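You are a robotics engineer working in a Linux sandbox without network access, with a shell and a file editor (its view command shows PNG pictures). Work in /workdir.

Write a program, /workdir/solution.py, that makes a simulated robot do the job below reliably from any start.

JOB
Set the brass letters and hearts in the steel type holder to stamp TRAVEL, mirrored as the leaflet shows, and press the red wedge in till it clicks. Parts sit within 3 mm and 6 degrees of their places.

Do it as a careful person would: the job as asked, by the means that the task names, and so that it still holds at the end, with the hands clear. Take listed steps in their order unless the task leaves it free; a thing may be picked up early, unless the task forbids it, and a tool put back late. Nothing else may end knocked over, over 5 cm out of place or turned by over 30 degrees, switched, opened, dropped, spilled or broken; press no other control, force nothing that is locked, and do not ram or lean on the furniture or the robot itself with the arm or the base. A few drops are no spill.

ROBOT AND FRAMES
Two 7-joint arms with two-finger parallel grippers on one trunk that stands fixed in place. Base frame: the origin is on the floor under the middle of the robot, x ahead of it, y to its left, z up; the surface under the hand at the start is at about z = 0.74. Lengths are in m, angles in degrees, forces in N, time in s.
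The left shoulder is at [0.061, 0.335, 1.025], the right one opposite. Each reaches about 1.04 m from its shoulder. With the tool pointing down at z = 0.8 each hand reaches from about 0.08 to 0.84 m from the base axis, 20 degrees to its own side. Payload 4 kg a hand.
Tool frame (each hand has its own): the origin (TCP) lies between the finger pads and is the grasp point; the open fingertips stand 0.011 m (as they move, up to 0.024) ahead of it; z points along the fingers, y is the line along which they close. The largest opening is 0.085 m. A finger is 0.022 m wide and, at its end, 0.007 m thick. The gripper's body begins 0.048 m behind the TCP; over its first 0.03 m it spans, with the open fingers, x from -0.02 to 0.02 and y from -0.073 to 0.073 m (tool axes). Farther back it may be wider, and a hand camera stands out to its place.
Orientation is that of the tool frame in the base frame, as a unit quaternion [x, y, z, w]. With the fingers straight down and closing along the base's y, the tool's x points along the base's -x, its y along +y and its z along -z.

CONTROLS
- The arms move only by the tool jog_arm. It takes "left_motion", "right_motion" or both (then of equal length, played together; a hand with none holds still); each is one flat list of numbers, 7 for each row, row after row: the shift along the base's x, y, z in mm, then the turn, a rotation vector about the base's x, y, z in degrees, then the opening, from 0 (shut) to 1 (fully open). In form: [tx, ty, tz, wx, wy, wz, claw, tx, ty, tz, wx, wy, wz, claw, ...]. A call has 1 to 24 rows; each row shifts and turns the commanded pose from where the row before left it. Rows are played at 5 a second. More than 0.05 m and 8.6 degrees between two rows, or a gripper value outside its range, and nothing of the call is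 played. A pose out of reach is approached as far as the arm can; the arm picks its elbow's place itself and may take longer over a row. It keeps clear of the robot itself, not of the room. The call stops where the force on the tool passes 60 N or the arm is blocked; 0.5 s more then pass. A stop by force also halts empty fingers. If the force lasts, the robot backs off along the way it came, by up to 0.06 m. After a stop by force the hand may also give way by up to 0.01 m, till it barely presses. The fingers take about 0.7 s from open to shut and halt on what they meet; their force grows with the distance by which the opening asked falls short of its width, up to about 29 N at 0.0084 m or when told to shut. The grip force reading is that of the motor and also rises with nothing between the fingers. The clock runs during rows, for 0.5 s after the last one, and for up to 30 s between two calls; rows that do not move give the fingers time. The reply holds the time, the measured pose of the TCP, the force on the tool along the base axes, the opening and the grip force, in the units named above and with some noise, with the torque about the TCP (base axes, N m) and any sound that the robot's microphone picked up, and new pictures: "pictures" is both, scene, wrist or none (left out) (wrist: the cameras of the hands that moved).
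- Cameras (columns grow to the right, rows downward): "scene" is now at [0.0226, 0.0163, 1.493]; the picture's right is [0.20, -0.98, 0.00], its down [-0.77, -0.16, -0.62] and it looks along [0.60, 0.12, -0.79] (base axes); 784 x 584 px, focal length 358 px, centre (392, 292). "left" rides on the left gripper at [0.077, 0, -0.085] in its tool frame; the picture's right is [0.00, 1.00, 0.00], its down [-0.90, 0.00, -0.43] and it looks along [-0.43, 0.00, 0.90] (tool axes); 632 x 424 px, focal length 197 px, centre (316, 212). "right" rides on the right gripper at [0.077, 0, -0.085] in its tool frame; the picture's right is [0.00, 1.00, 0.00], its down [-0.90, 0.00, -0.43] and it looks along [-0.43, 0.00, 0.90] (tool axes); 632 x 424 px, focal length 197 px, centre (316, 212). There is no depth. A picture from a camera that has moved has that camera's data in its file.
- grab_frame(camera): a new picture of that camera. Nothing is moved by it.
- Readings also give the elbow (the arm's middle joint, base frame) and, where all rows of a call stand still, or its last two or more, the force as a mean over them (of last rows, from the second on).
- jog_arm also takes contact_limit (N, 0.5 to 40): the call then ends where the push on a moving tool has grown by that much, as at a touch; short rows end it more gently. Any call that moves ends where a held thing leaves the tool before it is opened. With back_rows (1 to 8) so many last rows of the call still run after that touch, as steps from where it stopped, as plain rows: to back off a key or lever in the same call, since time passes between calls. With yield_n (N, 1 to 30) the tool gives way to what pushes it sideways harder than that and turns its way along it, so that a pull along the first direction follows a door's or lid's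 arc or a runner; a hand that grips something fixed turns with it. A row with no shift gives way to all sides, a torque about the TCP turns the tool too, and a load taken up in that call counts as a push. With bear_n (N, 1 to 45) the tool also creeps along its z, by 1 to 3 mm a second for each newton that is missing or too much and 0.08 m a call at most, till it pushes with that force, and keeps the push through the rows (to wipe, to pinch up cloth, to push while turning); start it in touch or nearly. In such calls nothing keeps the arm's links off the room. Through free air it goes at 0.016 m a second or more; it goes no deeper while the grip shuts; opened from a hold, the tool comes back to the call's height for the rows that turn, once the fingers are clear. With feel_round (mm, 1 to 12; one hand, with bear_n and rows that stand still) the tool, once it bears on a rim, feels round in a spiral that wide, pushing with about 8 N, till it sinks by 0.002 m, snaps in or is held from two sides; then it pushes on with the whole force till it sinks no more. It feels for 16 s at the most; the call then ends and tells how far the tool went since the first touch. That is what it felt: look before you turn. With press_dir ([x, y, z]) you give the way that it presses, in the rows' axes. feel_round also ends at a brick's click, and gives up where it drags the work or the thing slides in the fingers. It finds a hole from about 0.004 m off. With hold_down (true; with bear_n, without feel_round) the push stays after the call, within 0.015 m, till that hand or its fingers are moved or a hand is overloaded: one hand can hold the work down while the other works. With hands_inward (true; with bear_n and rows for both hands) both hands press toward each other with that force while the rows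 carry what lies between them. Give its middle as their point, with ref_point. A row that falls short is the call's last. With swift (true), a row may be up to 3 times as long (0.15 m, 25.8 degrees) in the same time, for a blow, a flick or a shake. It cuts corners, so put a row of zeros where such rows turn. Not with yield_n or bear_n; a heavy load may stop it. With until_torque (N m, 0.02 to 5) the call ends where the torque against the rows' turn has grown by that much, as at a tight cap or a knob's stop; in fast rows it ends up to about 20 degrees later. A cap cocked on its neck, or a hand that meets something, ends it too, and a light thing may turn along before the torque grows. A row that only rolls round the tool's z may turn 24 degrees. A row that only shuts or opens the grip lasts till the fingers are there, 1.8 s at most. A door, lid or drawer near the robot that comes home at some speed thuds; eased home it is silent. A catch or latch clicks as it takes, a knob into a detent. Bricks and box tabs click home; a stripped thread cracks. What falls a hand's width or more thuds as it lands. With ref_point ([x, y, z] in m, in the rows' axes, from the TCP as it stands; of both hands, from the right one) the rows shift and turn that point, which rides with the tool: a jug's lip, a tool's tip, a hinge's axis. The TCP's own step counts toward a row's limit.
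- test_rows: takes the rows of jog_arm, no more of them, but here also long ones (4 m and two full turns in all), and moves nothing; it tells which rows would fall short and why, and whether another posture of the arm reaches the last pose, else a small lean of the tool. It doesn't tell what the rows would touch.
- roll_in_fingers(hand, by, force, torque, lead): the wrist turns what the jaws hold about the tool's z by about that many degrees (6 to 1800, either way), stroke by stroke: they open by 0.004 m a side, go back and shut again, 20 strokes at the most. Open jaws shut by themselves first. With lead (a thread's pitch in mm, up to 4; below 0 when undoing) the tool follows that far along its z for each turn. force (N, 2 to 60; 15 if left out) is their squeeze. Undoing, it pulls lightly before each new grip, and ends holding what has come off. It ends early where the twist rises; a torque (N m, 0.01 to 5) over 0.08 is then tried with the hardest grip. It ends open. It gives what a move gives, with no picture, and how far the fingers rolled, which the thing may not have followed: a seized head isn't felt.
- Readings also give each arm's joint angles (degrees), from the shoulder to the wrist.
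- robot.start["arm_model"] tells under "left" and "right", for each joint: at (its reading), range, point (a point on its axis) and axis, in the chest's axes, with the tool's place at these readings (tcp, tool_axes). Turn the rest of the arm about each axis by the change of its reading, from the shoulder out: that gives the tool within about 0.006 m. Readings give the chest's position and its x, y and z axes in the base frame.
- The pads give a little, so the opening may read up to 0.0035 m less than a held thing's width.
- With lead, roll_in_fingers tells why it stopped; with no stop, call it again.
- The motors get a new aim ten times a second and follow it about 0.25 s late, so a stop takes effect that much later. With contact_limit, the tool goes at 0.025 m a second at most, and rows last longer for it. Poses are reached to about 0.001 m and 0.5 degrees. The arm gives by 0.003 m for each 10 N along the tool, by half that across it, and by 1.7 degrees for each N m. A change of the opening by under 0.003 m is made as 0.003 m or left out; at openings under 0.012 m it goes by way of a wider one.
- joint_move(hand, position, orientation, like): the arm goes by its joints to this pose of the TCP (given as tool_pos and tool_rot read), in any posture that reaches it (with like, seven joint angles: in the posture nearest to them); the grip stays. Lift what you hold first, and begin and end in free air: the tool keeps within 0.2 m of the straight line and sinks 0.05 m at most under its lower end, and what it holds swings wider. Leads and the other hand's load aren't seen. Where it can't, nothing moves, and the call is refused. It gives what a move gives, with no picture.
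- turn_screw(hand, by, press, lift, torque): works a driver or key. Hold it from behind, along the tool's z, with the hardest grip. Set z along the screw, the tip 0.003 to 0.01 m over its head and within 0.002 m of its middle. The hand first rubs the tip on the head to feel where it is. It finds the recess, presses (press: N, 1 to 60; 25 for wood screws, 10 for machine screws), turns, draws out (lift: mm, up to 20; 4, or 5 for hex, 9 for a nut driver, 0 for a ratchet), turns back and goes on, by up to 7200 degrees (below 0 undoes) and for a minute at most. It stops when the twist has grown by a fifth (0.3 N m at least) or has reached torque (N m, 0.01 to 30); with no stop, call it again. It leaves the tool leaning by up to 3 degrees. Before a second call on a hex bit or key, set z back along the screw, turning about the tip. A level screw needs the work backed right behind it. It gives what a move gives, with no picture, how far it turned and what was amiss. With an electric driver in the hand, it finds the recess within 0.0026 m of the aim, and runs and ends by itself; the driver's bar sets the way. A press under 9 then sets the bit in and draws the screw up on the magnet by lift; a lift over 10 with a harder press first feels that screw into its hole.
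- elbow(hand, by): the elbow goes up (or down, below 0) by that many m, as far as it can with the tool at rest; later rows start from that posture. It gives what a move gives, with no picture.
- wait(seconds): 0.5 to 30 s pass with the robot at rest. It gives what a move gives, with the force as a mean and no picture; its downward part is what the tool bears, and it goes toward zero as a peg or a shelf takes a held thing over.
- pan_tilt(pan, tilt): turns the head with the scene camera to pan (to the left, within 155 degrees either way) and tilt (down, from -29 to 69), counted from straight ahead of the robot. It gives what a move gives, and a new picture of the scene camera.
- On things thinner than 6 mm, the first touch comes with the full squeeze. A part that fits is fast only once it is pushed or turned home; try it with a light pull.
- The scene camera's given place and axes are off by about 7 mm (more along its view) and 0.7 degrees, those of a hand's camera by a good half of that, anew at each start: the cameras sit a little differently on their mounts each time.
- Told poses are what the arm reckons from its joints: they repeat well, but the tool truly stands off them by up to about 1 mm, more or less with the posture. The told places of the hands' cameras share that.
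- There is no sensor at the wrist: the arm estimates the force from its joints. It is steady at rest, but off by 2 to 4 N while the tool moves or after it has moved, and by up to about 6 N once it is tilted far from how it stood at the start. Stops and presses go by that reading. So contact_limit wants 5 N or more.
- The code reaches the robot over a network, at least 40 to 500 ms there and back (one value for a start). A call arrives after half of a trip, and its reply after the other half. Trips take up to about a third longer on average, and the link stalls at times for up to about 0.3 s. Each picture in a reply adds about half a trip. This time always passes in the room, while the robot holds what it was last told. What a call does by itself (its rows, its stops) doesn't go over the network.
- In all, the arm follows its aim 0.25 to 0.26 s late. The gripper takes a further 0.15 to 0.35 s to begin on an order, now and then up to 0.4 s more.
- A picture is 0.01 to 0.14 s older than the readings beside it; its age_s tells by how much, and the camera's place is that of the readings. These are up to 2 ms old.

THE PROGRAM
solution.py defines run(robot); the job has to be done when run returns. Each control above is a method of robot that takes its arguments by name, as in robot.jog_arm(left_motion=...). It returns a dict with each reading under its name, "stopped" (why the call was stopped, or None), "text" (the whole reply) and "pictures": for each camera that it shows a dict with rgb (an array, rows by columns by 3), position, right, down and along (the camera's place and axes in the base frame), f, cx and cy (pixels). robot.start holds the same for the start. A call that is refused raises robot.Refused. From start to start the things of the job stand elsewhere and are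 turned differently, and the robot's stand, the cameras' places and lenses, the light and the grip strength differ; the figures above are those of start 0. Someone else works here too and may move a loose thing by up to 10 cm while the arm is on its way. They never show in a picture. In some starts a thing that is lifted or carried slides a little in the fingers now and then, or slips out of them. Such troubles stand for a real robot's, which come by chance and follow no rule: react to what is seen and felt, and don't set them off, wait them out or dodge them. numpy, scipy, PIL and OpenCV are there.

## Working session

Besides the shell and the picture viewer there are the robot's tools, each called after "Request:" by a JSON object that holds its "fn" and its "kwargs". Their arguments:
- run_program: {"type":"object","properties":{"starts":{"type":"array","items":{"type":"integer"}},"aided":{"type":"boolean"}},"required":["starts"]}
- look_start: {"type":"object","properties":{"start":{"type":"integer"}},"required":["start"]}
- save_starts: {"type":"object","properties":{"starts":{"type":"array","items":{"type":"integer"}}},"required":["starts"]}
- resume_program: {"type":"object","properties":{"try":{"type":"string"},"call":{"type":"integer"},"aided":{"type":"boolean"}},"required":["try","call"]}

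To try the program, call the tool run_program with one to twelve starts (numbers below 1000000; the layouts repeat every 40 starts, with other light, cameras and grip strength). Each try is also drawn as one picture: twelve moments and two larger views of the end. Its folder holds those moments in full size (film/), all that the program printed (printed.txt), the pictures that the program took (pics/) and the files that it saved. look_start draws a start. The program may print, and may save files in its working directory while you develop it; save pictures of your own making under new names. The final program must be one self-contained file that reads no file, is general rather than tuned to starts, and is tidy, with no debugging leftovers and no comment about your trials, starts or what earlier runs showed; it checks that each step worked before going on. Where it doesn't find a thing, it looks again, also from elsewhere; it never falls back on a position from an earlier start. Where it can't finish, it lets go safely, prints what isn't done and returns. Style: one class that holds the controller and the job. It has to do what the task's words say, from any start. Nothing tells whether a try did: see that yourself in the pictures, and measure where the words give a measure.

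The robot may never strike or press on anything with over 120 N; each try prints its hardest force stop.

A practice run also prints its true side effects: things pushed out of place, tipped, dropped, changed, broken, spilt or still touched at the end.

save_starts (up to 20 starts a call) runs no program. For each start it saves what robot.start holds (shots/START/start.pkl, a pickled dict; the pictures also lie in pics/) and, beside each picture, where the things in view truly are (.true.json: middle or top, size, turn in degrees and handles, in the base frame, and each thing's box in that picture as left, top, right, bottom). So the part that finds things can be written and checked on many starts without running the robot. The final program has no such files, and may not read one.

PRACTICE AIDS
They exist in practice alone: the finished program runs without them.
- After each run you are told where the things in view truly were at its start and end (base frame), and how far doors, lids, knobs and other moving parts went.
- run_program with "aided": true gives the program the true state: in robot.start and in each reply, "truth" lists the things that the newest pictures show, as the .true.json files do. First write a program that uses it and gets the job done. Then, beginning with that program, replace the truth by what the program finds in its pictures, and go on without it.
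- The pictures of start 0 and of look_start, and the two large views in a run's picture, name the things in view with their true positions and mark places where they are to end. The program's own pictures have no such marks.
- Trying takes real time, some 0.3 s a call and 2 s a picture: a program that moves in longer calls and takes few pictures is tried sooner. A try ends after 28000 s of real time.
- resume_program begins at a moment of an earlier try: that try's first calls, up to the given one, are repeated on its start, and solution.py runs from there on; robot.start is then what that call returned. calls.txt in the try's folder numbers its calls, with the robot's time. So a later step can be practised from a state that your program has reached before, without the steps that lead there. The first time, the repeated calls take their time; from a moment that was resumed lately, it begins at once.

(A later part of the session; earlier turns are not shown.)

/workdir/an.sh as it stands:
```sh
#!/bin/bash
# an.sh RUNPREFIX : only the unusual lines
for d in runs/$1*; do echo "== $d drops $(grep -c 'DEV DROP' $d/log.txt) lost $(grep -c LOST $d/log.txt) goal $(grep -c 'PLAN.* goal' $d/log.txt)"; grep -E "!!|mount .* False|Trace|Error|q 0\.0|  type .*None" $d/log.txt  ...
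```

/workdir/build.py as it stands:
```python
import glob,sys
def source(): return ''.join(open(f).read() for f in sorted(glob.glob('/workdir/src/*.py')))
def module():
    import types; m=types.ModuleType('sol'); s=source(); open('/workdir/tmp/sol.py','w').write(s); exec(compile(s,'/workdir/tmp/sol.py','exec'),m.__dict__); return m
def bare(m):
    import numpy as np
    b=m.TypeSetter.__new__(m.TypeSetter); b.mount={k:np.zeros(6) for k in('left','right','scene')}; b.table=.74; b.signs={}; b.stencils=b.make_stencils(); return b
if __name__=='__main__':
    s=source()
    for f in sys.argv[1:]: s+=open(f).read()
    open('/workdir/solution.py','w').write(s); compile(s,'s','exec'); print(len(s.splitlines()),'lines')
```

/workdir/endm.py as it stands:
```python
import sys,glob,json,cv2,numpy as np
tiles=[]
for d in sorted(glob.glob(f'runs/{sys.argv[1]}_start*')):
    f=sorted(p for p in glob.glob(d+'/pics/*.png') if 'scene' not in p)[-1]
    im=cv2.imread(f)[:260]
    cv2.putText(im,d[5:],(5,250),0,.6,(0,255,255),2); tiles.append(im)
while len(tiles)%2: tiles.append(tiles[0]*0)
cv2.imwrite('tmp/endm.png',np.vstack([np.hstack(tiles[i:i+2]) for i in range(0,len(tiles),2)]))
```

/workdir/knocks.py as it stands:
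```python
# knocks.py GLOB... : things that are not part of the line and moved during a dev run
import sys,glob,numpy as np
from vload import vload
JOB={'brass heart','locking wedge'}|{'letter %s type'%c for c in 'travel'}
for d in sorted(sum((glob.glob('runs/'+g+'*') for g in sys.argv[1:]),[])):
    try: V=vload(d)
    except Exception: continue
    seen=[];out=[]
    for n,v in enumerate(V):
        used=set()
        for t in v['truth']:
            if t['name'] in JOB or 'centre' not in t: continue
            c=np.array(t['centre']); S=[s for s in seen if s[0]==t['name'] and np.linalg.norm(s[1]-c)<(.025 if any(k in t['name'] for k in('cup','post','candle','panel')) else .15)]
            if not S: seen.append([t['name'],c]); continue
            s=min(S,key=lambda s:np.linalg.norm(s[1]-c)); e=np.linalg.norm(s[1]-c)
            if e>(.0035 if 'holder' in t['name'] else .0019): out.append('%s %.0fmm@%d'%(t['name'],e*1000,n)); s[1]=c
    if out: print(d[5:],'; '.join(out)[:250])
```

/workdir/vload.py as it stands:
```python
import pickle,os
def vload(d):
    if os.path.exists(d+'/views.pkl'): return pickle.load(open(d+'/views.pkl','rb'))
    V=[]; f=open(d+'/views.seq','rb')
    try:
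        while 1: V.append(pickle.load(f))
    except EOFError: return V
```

```bash
cd /workdir && ./an.sh 055 170 16; grep -h parked runs/055*/log.txt | cut -c8- | sort | uniq -c | sort -rn | head -50; python knocks.py 055
```

```text
== runs/055_start408 drops 0 lost 0 goal 1
 6.7 !! UNTWIST [-84.1, 12.8, -57.7, 107.5, 11.7, 66.1, 131.9] [-26.1, 5.9, 10.4, 109.4, -1.4, 64.8, 146.9]
 283.1 !! UNTWIST [-89.8, 15.5, -66.2, 107.4, 15.2, 66.8, 128.8] [-22.6, 5.9, 14.6, 109.1, -2.0, 65.2, 148.6]
 344.7 !! UNTWIST [-72.2, 9.3, -41.4, 108.0, 6.3, 65.0, 138.3] [-22.8, 5.9, 14.7, 109.5, -2.1, 64.7, 147.9]
 488.7 !! ELBOW left [77, 58, 61, 82, -52, 70, -85] [56, 47, 17, 81, -15, 55, -111]
 567.2 !! play left False None [ -0.1 0. -23.6] [13.0, 51.0, -31.0, 75.2, 27.1, 61.1, 42.1] 0.0
 578.7 !! ELBOW left [-96, 28, -86, 108, 29, 73, 111] [-87, 14, -62, 108, 14, 66, 130]
 583.7 !! UNTWIST [-87.1, 14.0, -62.3, 107.7, 13.6, 66.2, 130.1] [-24.2, 6.0, 11.9, 109.4, -1.0, 64.8, 146.4]
== runs/055_start418 drops 0 lost 0 goal 1
 7.6 !! UNTWIST [-91.5, 17.1, -69.8, 107.4, 17.2, 67.5, 125.6] [-22.3, 6.0, 14.4, 109.2, -1.6, 65.3, 146.9]
 351.3 !! ELBOW left [-95, 37, -95, 107, 37, 79, 101] [-72, 9, -42, 108, 7, 65, 138]
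 354.6 !! UNTWIST [-72.2, 9.4, -42.0, 107.9, 6.8, 65.3, 137.8] [-25.4, 5.9, 11.4, 109.4, -1.6, 64.9, 147.6]
 556.2 !! play right False None [ 0.1 0.6 -8.8] [40.3, 63.2, 46.6, 47.9, -41.2, 80.9, -96.7] 0.0
== runs/055_start422 drops 0 lost 0 goal 2
 8.8 !! UNTWIST [-65.8, 8.2, -34.1, 108.1, 4.9, 64.9, 139.9] [-23.0, 5.9, 14.0, 109.3, -1.7, 64.9, 147.7]
 78.6 mount left False 5 [0. 0. 0. 0. 0. 0.]
 301.4 !! UNTWIST [-84.4, 13.2, -58.5, 107.4, 12.2, 66.4, 131.7] [-23.5, 6.3, 13.2, 108.9, -1.4, 65.3, 147.0]
 618.1 !! play left False None [ 0.4 -0. -17.4] [48.7, 68.7, 46.7, 34.3, -43.0, 86.2, -114.2] 0.0
== runs/055_start427 drops 0 lost 2 goal 4
 0.0 !! TWISTED [134.9, -45.1, 80.0, 89.7, 44.7, 97.3, 128.2]
 5.9 !! ELBOW left [82, -43, 76, 110, 42, 84, 94] [98, -8, 132, 110, 6, 65, 141]
 12.1 !! UNTWIST [98.2, -7.5, 131.8, 110.3, 6.3, 64.7, 141.1] [-16.1, 5.7, 21.2, 109.8, -2.2, 64.5, 148.2]
 45.6 !! ELBOW left [55, 49, 56, 99, -47, 59, -102] [32, 39, 15, 98, -14, 45, -130]
 45.6 mount left False 7 [0. 0. 0. 0. 0. 0.]
 107.6 !! TAKE FAILED None 0.0308
 409.3 !! TAKE FAILED None 0.0248
 421.3 !! UNTWIST [-92.9, 19.1, -73.2, 107.4, 19.6, 68.0, 123.1] [-24.0, 6.2, 12.9, 109.1, -1.6, 65.0, 147.3]
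 472.1 !! ELBOW right [60, 53, 58, 91, -49, 64, -95] [39, 42, 18, 90, -16, 50, -120]
 531.0 !! no confirm
 581.5 !! ELBOW right [-95, 38, -96, 107, 38, 80, 100] [-84, 13, -58, 108, 12, 66, 132]
 585.6 !! UNTWIST [-84.0, 12.9, -57.9, 107.5, 12.1, 66.1, 132.0] [-24.7, 6.4, 11.7, 108.9, -1.3, 65.3, 147.0]
 750.9 !! play left False None [ 0.2 0.6 -9.2] [22.3, 46.4, -12.3, 75.1, 10.2, 59.4, 53.9] 0.0
 763.7 !! UNTWIST [-73.3, 9.6, -43.5, 107.8, 7.4, 65.4, 137.0] [-20.9, 6.0, 16.0, 109.3, -1.6, 65.1, 147.2]
== runs/055_start434 drops 0 lost 0 goal 1
 378.5 !! ELBOW left [23, 62, 66, 78, -56, 75, -102] [4, 49, 20, 77, -18, 58, -127]
 548.3 !! play left False None [ -0. -0.5 -14.4] [31.2, 46.0, 4.4, 75.6, -3.8, 58.3, -116.0] 0.0
 560.6 !! ELBOW left [-96, 32, -90, 107, 33, 75, 107] [-76, 10, -47, 108, 8, 65, 136]
 564.3 !! UNTWIST [-76.0, 10.4, -47.0, 107.8, 8.3, 65.3, 135.7] [-23.0, 6.1, 13.6, 109.3, -1.4, 64.8, 146.8]
== runs/055_start456 drops 0 lost 0 goal 4
 11.0 !! UNTWIST [-96.2, 26.3, -83.9, 107.4, 27.3, 71.6, 113.4] [-22.7, 5.9, 14.2, 109.5, -2.0, 64.7, 147.4]
 597.2 !! ELBOW right [55, 54, 56, 87, -56, 58, -90] [39, 45, 23, 87, -26, 44, -111]
 717.7 !! play left False None [ 0.7 -0. -19.7] [37.5, 59.0, -7.8, 49.1, 7.0, 72.2, 46.1] 0.0
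 731.4 !! UNTWIST [-85.1, 12.9, -58.6, 107.7, 11.8, 66.0, 132.1] [-24.1, 6.0, 13.1, 109.3, -1.9, 65.2, 147.7]
      2   parked right [-44, 6, -9, 109, 1, 65, 144]
      1   parked right [-58, 8, -26, 108, 4, 65, 141]
      1   parked right [-53, 7, -19, 108, 2, 65, 143]
      1   parked right [-46, 6, -12, 109, 1, 65, 144]
      1   parked right [-43, 6, -8, 109, 1, 65, 144]
      1   parked right [-42, 6, -7, 109, 1, 65, 144]
      1   parked right [-37, 6, -2, 109, 0, 65, 145]
      1   parked right [-33, 6, 3, 109, 0, 65, 146]
      1   parked right [-27, 6, 10, 109, -2, 65, 148]
      1   parked right [-26, 6, 11, 109, -1, 65, 147]
      1   parked right [-25, 6, 12, 109, -1, 65, 147]
      1   parked right [-23, 6, 15, 109, -2, 65, 149]
      1   parked right [-23, 6, 14, 110, -2, 65, 147]
      1   parked right [-23, 6, 14, 109, -2, 65, 148]
      1   parked right [-16, 6, 21, 109, -2, 65, 148]
      1   parked right [-15, 6, 23, 110, -3, 65, 149]
      1   parked right [-15, 6, 22, 109, -3, 65, 149]
      1   parked right [-13, 6, 24, 110, -3, 65, 149]
      1   parked left [-65, 8, -33, 108, 5, 65, 140]
      1   parked left [-55, 8, -23, 108, 3, 65, 141]
      1   parked left [-51, 7, -18, 108, 2, 65, 143]
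      1   parked left [-47, 7, -12, 109, 1, 65, 144]
      1   parked left [-46, 7, -11, 109, 1, 65, 144]
      1   parked left [-46, 6, -11, 109, 1, 65, 144]
      1   parked left [-42, 6, -8, 109, 1, 65, 145]
      1   parked left [-41, 6, -6, 109, 0, 65, 145]
      1   parked left [-37, 6, -2, 109, 0, 65, 145]
      1   parked left [-28, 6, 8, 109, -1, 65, 146]
      1   parked left [-26, 6, 10, 109, -1, 65, 147]
      1   parked left [-25, 6, 11, 109, -2, 65, 148]
      1   parked left [-24, 6, 13, 109, -2, 65, 148]
      1   parked left [-24, 6, 13, 109, -2, 65, 147]
      1   parked left [-24, 6, 13, 109, -1, 65, 147]
      1   parked left [-24, 6, 12, 109, -1, 65, 146]
      1   parked left [-23, 6, 15, 110, -2, 65, 148]
      1   parked left [-23, 6, 14, 109, -1, 65, 147]
      1   parked left [-22, 6, 14, 109, -2, 65, 147]
      1   parked left [-21, 6, 16, 109, -2, 65, 147]
      1   parked left [-18, 6, 19, 109, -2, 65, 148]
      1   parked left [-16, 6, 21, 110, -2, 64, 148]
      1   parked left [-12, 6, 26, 110, -3, 65, 150]
```

```bash
cd /workdir && python build.py && awk 'length>120' solution.py && python -m py_compile solution.py && cp solution.py tmp/clean_056.py && rm -rf tmp/src_056 && cp -r src tmp/src_056
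```

```text
1629 lines
```

Request:
{"fn": "run_program", "kwargs": {"starts": [507,536,524,526,527,530,531,532]}}

```text
start 507: the program ran to its end; ended at 744 s after 382 calls; force stops 0; side effects: none; picture: runs/056_start507/film.png
truly, at the start (base frame, m): brass heart middle [0.574, 0.39, 0.752], turned -160.0 degrees; letter l type middle [0.751, 0.456, 0.752], turned 117.0 degrees; letter e type middle [0.645, 0.09, 0.752], turned 170.0 degrees; letter v type middle [0.718, 0.14, 0.752], turned -24.0 degrees; letter a type middle [0.465, 0.214, 0.752], turned 103.0 degrees; letter r type middle [0.652, 0.287, 0.752], turned -126.0 degrees; letter t type middle [0.51, -0.175, 0.752], turned 174.0 degrees; brass heart middle [0.499, -0.104, 0.752], turned -26.0 degrees; locking wedge middle [0.475, 0.108, 0.748], turned -175.0 degrees; birthday candle middle [0.625, 0.59, 0.785], turned 180.0 degrees; heart figure middle [0.52, 0.6, 0.769], turned -90.0 degrees; birthday candle middle [0.625, 0.629, 0.785], turned 180.0 degrees; five figure middle [0.52, 0.668, 0.776], turned -90.0 degrees; birthday candle middle [0.625, 0.668, 0.785], turned 180.0 degrees; letter y type middle [0.667, 0.33, 0.752], turned -86.0 degrees; figure block middle [0.52, 0.668, 0.748], turned -90.0 degrees
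truly, at the end (base frame, m): brass heart middle [0.56, 0.077, 0.76], turned -90.0 degrees; letter l type middle [0.56, 0.185, 0.76], turned -90.0 degrees; letter e type middle [0.56, 0.168, 0.76], turned -90.0 degrees; letter v type middle [0.56, 0.15, 0.76], turned -90.0 degrees; letter a type middle [0.56, 0.129, 0.76], turned -90.0 degrees; letter r type middle [0.56, 0.11, 0.76], turned -90.0 degrees; letter t type middle [0.56, 0.093, 0.76], turned -90.0 degrees; brass heart middle [0.56, 0.201, 0.76], turned -90.0 degrees; locking wedge middle [0.56, 0.059, 0.759], turned 90.0 degrees; brass candle cup middle [0.355, 0.596, 0.752], turned 180.0 degrees; brass candle cup middle [0.415, 0.632, 0.752], turned 180.0 degrees; brass candle cup middle [0.355, 0.668, 0.752], turned 180.0 degrees; heart figure middle [0.52, 0.6, 0.769], turned -90.0 degrees; brass candle cup middle [0.415, 0.704, 0.752], turned 180.0 degrees; five figure middle [0.52, 0.668, 0.776], turned -90.0 degrees; brass candle cup middle [0.355, 0.74, 0.752], turned 180.0 degrees
The L is not in the fingers and has to be picked up again.
The L is not in the fingers and has to be picked up again.
The heart is not in the fingers and has to be picked up again.
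TRAVEL is set, and the wedge has clicked.

start 536: the program ran to its end; ended at 846 s after 395 calls; force stops 0; side effects: none; picture: runs/056_start536/film.png
truly, at the start (base frame, m): brass heart middle [0.627, 0.225, 0.752], turned 99.0 degrees; letter l type middle [0.747, 0.252, 0.752], turned 130.0 degrees; letter e type middle [0.422, -0.125, 0.752], turned 64.0 degrees; letter v type middle [0.655, 0.121, 0.752], turned 171.0 degrees; letter a type middle [0.425, -0.03, 0.752], turned -35.0 degrees; letter r type middle [0.662, 0.007, 0.752], turned 139.0 degrees; letter t type middle [0.486, -0.175, 0.752], turned 35.0 degrees; brass heart middle [0.718, -0.319, 0.752], turned -4.0 degrees; locking wedge middle [0.613, -0.173, 0.748], turned -175.0 degrees; letter k type middle [0.555, -0.19, 0.752], turned -88.0 degrees; corner post middle [0.55, -0.43, 0.798], turned -90.0 degrees; letter y type middle [0.667, 0.18, 0.752], turned -86.0 degrees; letter f type middle [0.655, -0.12, 0.752], turned -93.0 degrees; corner post middle [0.61, -0.43, 0.798], turned -90.0 degrees; letter p type middle [0.667, 0.06, 0.752], turned -88.0 degrees; steel type holder middle [0.56, 0.018, 0.749], turned -90.0 degrees
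truly, at the end (base frame, m): brass heart middle [0.56, 0.051, 0.76], turned -90.0 degrees; letter l type middle [0.56, 0.035, 0.76], turned -90.0 degrees; letter e type middle [0.56, 0.018, 0.76], turned -90.0 degrees; letter v type middle [0.56, 0.0, 0.76], turned -90.0 degrees; letter a type middle [0.56, -0.021, 0.76], turned -90.0 degrees; letter r type middle [0.56, -0.04, 0.76], turned -90.0 degrees; letter t type middle [0.56, -0.057, 0.76], turned -90.0 degrees; brass heart middle [0.56, -0.073, 0.76], turned -90.0 degrees; locking wedge middle [0.56, -0.091, 0.759], turned -90.0 degrees; brass candle cup middle [0.355, 0.518, 0.752], turned 180.0 degrees; brass candle cup middle [0.355, 0.59, 0.752], turned 180.0 degrees; brass candle cup middle [0.355, 0.446, 0.752], turned 180.0 degrees; brass candle cup middle [0.415, 0.554, 0.752], turned 180.0 degrees; brass candle cup middle [0.415, 0.482, 0.752], turned 180.0 degrees; five figure middle [0.52, 0.518, 0.776], turned -90.0 degrees; corner post middle [0.55, -0.49, 0.798], turned -90.0 degrees
The heart is not in the fingers and has to be picked up again.
The A is not in the fingers and has to be picked up again.
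TRAVEL is set, and the wedge has clicked.

start 524: the program ran to its end; ended at 750 s after 331 calls; force stops 0; side effects: none; picture: runs/056_start524/film.png
truly, at the start (base frame, m): brass heart middle [0.712, 0.277, 0.752], turned 86.0 degrees; letter l type middle [0.687, -0.096, 0.752], turned -166.0 degrees; letter e type middle [0.477, -0.053, 0.752], turned 65.0 degrees; letter v type middle [0.679, 0.064, 0.752], turned -57.0 degrees; letter a type middle [0.501, -0.339, 0.752], turned 158.0 degrees; letter r type middle [0.565, 0.215, 0.752], turned 135.0 degrees; letter t type middle [0.755, -0.05, 0.752], turned -48.0 degrees; brass heart middle [0.639, -0.372, 0.752], turned 133.0 degrees; locking wedge middle [0.751, -0.124, 0.748], turned -25.0 degrees; letter k type middle [0.605, -0.24, 0.752], turned -88.0 degrees; heart figure middle [0.57, 0.4, 0.769], turned -90.0 degrees; brass candle cup middle [0.405, 0.396, 0.752], turned 180.0 degrees; birthday candle middle [0.675, 0.39, 0.785], turned 180.0 degrees; letter y type middle [0.717, 0.13, 0.752], turned -86.0 degrees; brass candle cup middle [0.465, 0.432, 0.752], turned 180.0 degrees; steel type holder middle [0.61, -0.032, 0.749], turned -90.0 degrees
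truly, at the end (base frame, m): brass heart middle [0.61, -0.123, 0.76], turned -90.0 degrees; letter l type middle [0.61, -0.015, 0.76], turned -90.0 degrees; letter e type middle [0.61, -0.032, 0.76], turned -90.0 degrees; letter v type middle [0.61, -0.05, 0.76], turned -90.0 degrees; letter a type middle [0.61, -0.07, 0.76], turned -90.0 degrees; letter r type middle [0.61, -0.09, 0.76], turned -90.0 degrees; letter t type middle [0.61, -0.107, 0.76], turned -90.0 degrees; brass heart middle [0.61, 0.001, 0.76], turned -90.0 degrees; locking wedge middle [0.61, -0.14, 0.759], turned 90.0 degrees; brass candle cup middle [0.405, 0.54, 0.752], turned 180.0 degrees; brass candle cup middle [0.405, 0.468, 0.752], turned 180.0 degrees; brass candle cup middle [0.465, 0.504, 0.752], turned 180.0 degrees; brass candle cup middle [0.405, 0.396, 0.752], turned 180.0 degrees; brass candle cup middle [0.465, 0.432, 0.752], turned 180.0 degrees; flower figure middle [0.57, 0.536, 0.773], turned -90.0 degrees; five figure middle [0.57, 0.468, 0.776], turned -90.0 degrees
TRAVEL is set, and the wedge has clicked.

start 526: the program ran to its end; ended at 550 s after 308 calls; force stops 0; side effects: none; picture: runs/056_start526/film.png
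truly, at the start (base frame, m): brass heart middle [0.748, 0.39, 0.752], turned -125.0 degrees; letter l type middle [0.81, 0.047, 0.752], turned 172.0 degrees; letter e type middle [0.591, 0.025, 0.752], turned 180.0 degrees; letter v type middle [0.718, 0.34, 0.752], turned 136.0 degrees; letter a type middle [0.689, -0.174, 0.752], turned 74.0 degrees; letter r type middle [0.74, 0.29, 0.752], turned 157.0 degrees; letter t type middle [0.629, 0.01, 0.752], turned 119.0 degrees; brass heart middle [0.768, -0.142, 0.752], turned -31.0 degrees; locking wedge middle [0.537, 0.168, 0.748], turned -94.0 degrees; letter k type middle [0.705, -0.09, 0.752], turned -88.0 degrees; corner post middle [0.7, -0.33, 0.798], turned -90.0 degrees; corner post middle [0.76, -0.33, 0.798], turned -90.0 degrees; corner post middle [0.7, -0.39, 0.798], turned -90.0 degrees; steel type holder middle [0.71, 0.118, 0.749], turned -90.0 degrees; letter f type middle [0.805, -0.02, 0.752], turned -93.0 degrees; brass candle cup middle [0.505, 0.546, 0.752], turned 180.0 degrees
truly, at the end (base frame, m): brass heart middle [0.71, 0.027, 0.76], turned -90.0 degrees; letter l type middle [0.71, 0.135, 0.76], turned -90.0 degrees; letter e type middle [0.71, 0.118, 0.76], turned -90.0 degrees; letter v type middle [0.71, 0.1, 0.76], turned -90.0 degrees; letter a type middle [0.71, 0.08, 0.76], turned -90.0 degrees; letter r type middle [0.71, 0.06, 0.76], turned -90.0 degrees; letter t type middle [0.71, 0.043, 0.76], turned -90.0 degrees; brass heart middle [0.71, 0.151, 0.76], turned -90.0 degrees; locking wedge middle [0.71, 0.01, 0.759], turned 90.0 degrees; brass candle cup middle [0.505, 0.546, 0.752], turned 180.0 degrees; brass candle cup middle [0.505, 0.618, 0.752], turned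 180.0 degrees; brass candle cup middle [0.565, 0.582, 0.752], turned 180.0 degrees; brass candle cup middle [0.505, 0.69, 0.752], turned 180.0 degrees; brass candle cup middle [0.565, 0.654, 0.752], turned 180.0 degrees; heart figure middle [0.67, 0.55, 0.769], turned -90.0 degrees; five figure middle [0.67, 0.618, 0.776], turned -90.0 degrees
TRAVEL is set, and the wedge has clicked.

start 527: the program ran to its end; ended at 614 s after 303 calls; force stops 0; side effects: none; picture: runs/056_start527/film.png
truly, at the start (base frame, m): brass heart middle [0.402, 0.245, 0.752], turned 11.0 degrees; letter l type middle [0.63, -0.228, 0.752], turned 110.0 degrees; letter e type middle [0.646, -0.157, 0.752], turned -86.0 degrees; letter v type middle [0.622, 0.252, 0.752], turned 88.0 degrees; letter a type middle [0.545, -0.155, 0.752], turned -97.0 degrees; letter r type middle [0.469, 0.097, 0.752], turned 42.0 degrees; letter t type middle [0.691, -0.017, 0.752], turned 25.0 degrees; brass heart middle [0.642, -0.295, 0.752], turned -90.0 degrees; locking wedge middle [0.661, 0.205, 0.748], turned 8.0 degrees; letter k type middle [0.605, -0.19, 0.752], turned -88.0 degrees; corner post middle [0.6, -0.43, 0.798], turned -90.0 degrees; corner post middle [0.66, -0.43, 0.798], turned -90.0 degrees; letter f type middle [0.705, -0.12, 0.752], turned -93.0 degrees; corner post middle [0.6, -0.49, 0.798], turned -90.0 degrees; steel type holder middle [0.61, 0.018, 0.749], turned -90.0 degrees; post holder middle [0.63, -0.46, 0.75], turned -90.0 degrees
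truly, at the end (base frame, m): brass heart middle [0.61, -0.073, 0.76], turned -90.0 degrees; letter l type middle [0.61, 0.035, 0.76], turned -90.0 degrees; letter e type middle [0.61, 0.018, 0.76], turned -90.0 degrees; letter v type middle [0.61, 0.0, 0.76], turned -90.0 degrees; letter a type middle [0.61, -0.021, 0.76], turned -90.0 degrees; letter r type middle [0.61, -0.04, 0.76], turned -90.0 degrees; letter t type middle [0.61, -0.057, 0.76], turned -90.0 degrees; brass heart middle [0.61, 0.051, 0.76], turned -90.0 degrees; locking wedge middle [0.61, -0.091, 0.759], turned -90.0 degrees; brass candle cup middle [0.405, 0.518, 0.752], turned 180.0 degrees; brass candle cup middle [0.405, 0.59, 0.752], turned 180.0 degrees; brass candle cup middle [0.405, 0.446, 0.752], turned 180.0 degrees; brass candle cup middle [0.465, 0.554, 0.752], turned 180.0 degrees; brass candle cup middle [0.465, 0.482, 0.752], turned 180.0 degrees; five figure middle [0.57, 0.518, 0.776], turned -90.0 degrees; flower figure middle [0.57, 0.586, 0.773], turned -90.0 degrees
TRAVEL is set, and the wedge has clicked.

start 530: the program ran to its end; ended at 893 s after 401 calls; force stops 0; side effects: none; picture: runs/056_start530/film.png
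truly, at the start (base frame, m): brass heart middle [0.798, 0.28, 0.752], turned -95.0 degrees; letter l type middle [0.666, 0.214, 0.752], turned -57.0 degrees; letter e type middle [0.542, -0.217, 0.752], turned 56.0 degrees; letter v type middle [0.589, 0.359, 0.752], turned 73.0 degrees; letter a type middle [0.699, 0.33, 0.752], turned 12.0 degrees; letter r type middle [0.506, 0.312, 0.752], turned 48.0 degrees; letter t type middle [0.639, -0.129, 0.752], turned -125.0 degrees; brass heart middle [0.443, -0.089, 0.752], turned -161.0 degrees; locking wedge middle [0.483, 0.029, 0.748], turned -136.0 degrees; corner post middle [0.55, -0.33, 0.798], turned -90.0 degrees; letter k type middle [0.555, -0.09, 0.752], turned -88.0 degrees; corner post middle [0.61, -0.33, 0.798], turned -90.0 degrees; corner post middle [0.55, -0.39, 0.798], turned -90.0 degrees; corner post middle [0.61, -0.39, 0.798], turned -90.0 degrees; post holder middle [0.58, -0.36, 0.75], turned -90.0 degrees; letter f type middle [0.655, -0.02, 0.752], turned -93.0 degrees
truly, at the end (base frame, m): brass heart middle [0.56, 0.027, 0.76], turned -90.0 degrees; letter l type middle [0.56, 0.135, 0.76], turned -90.0 degrees; letter e type middle [0.56, 0.118, 0.76], turned -90.0 degrees; letter v type middle [0.56, 0.1, 0.76], turned -90.0 degrees; letter a type middle [0.56, 0.079, 0.76], turned -90.0 degrees; letter r type middle [0.56, 0.06, 0.76], turned -90.0 degrees; letter t type middle [0.56, 0.043, 0.76], turned -90.0 degrees; brass heart middle [0.56, 0.151, 0.76], turned -90.0 degrees; locking wedge middle [0.56, 0.009, 0.759], turned 90.0 degrees; brass candle cup middle [0.355, 0.546, 0.752], turned 180.0 degrees; brass candle cup middle [0.355, 0.618, 0.752], turned 180.0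 degrees; brass candle cup middle [0.415, 0.582, 0.752], turned 180.0 degrees; brass candle cup middle [0.415, 0.654, 0.752], turned 180.0 degrees; heart figure middle [0.52, 0.55, 0.769], turned -90.0 degrees; brass candle cup middle [0.355, 0.69, 0.752], turned 180.0 degrees; five figure middle [0.52, 0.618, 0.776], turned -90.0 degrees
The E is not in the fingers and has to be picked up again.
The heart is not in the fingers and has to be picked up again.
TRAVEL is set, and the wedge has clicked.

start 531: the program ran to its end; ended at 714 s after 376 calls; force stops 0; side effects: none; picture: runs/056_start531/film.png
truly, at the start (base frame, m): brass heart middle [0.645, 0.39, 0.752], turned 161.0 degrees; letter l type middle [0.479, 0.189, 0.752], turned 122.0 degrees; letter e type middle [0.61, -0.065, 0.752], turned 155.0 degrees; letter v type middle [0.486, 0.084, 0.752], turned -85.0 degrees; letter a type middle [0.674, 0.265, 0.752], turned -33.0 degrees; letter r type middle [0.636, 0.141, 0.752], turned -150.0 degrees; letter t type middle [0.693, 0.17, 0.752], turned -49.0 degrees; brass heart middle [0.618, 0.274, 0.752], turned -161.0 degrees; locking wedge middle [0.619, -0.163, 0.748], turned 144.0 degrees; corner post middle [0.55, -0.28, 0.798], turned -90.0 degrees; letter y type middle [0.667, 0.33, 0.752], turned -86.0 degrees; corner post middle [0.61, -0.28, 0.798], turned -90.0 degrees; letter k type middle [0.555, -0.04, 0.752], turned -88.0 degrees; heart figure middle [0.52, 0.6, 0.769], turned -90.0 degrees; birthday candle middle [0.625, 0.59, 0.785], turned 180.0 degrees; corner post middle [0.55, -0.34, 0.798], turned -90.0 degrees
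truly, at the end (base frame, m): brass heart middle [0.56, 0.077, 0.76], turned -89.0 degrees; letter l type middle [0.56, 0.185, 0.76], turned -90.0 degrees; letter e type middle [0.56, 0.168, 0.76], turned -90.0 degrees; letter v type middle [0.56, 0.15, 0.76], turned -90.0 degrees; letter a type middle [0.561, 0.13, 0.76], turned -90.0 degrees; letter r type middle [0.561, 0.11, 0.76], turned -90.0 degrees; letter t type middle [0.56, 0.093, 0.76], turned -90.0 degrees; brass heart middle [0.561, 0.201, 0.76], turned -90.0 degrees; locking wedge middle [0.561, 0.06, 0.759], turned -89.0 degrees; brass candle cup middle [0.355, 0.596, 0.752], turned 180.0 degrees; brass candle cup middle [0.415, 0.632, 0.752], turned 180.0 degrees; brass candle cup middle [0.355, 0.668, 0.752], turned 180.0 degrees; heart figure middle [0.52, 0.6, 0.769], turned -90.0 degrees; brass candle cup middle [0.415, 0.704, 0.752], turned 180.0 degrees; five figure middle [0.52, 0.668, 0.776], turned -90.0 degrees; brass candle cup middle [0.355, 0.74, 0.752], turned 180.0 degrees
The E is not in the fingers and has to be picked up again.
The V is not in the fingers and has to be picked up again.
The heart is not in the fingers and has to be picked up again.
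TRAVEL is set, and the wedge has clicked.

start 532: the program ran to its end; ended at 817 s after 372 calls; force stops 0; side effects: none; picture: runs/056_start532/film.png
truly, at the start (base frame, m): brass heart middle [0.624, 0.138, 0.752], turned 137.0 degrees; letter l type middle [0.604, 0.27, 0.752], turned 20.0 degrees; letter e type middle [0.641, -0.094, 0.752], turned -172.0 degrees; letter v type middle [0.659, 0.22, 0.752], turned -98.0 degrees; letter a type middle [0.404, -0.335, 0.752], turned -114.0 degrees; letter r type middle [0.491, 0.052, 0.752], turned -100.0 degrees; letter t type middle [0.728, -0.064, 0.752], turned 147.0 degrees; brass heart middle [0.482, -0.069, 0.752], turned -6.0 degrees; locking wedge middle [0.633, -0.258, 0.748], turned -141.0 degrees; letter k type middle [0.555, -0.24, 0.752], turned -88.0 degrees; corner post middle [0.55, -0.48, 0.798], turned -90.0 degrees; steel type holder middle [0.56, -0.032, 0.749], turned -90.0 degrees; corner post middle [0.61, -0.48, 0.798], turned -90.0 degrees; corner post middle [0.55, -0.54, 0.798], turned -90.0 degrees; letter y type middle [0.667, 0.13, 0.752], turned -86.0 degrees; letter p type middle [0.667, 0.01, 0.752], turned -88.0 degrees
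truly, at the end (base frame, m): brass heart middle [0.56, -0.123, 0.76], turned -90.0 degrees; letter l type middle [0.56, -0.015, 0.76], turned -90.0 degrees; letter e type middle [0.56, -0.032, 0.76], turned -90.0 degrees; letter v type middle [0.56, -0.05, 0.76], turned -90.0 degrees; letter a type middle [0.56, -0.071, 0.76], turned -90.0 degrees; letter r type middle [0.56, -0.09, 0.76], turned -90.0 degrees; letter t type middle [0.56, -0.107, 0.76], turned -90.0 degrees; brass heart middle [0.56, 0.001, 0.76], turned -90.0 degrees; locking wedge middle [0.56, -0.141, 0.759], turned -90.0 degrees; brass candle cup middle [0.355, 0.54, 0.752], turned 180.0 degrees; brass candle cup middle [0.355, 0.468, 0.752], turned 180.0 degrees; brass candle cup middle [0.415, 0.504, 0.752], turned 180.0 degrees; brass candle cup middle [0.415, 0.432, 0.752], turned 180.0 degrees; brass candle cup middle [0.355, 0.396, 0.752], turned 180.0 degrees; flower figure middle [0.52, 0.536, 0.773], turned -90.0 degrees; corner post middle [0.55, -0.54, 0.798], turned -90.0 degrees
The wedge is not in the fingers and has to be picked up again.
TRAVEL is set, and the wedge has clicked.
```

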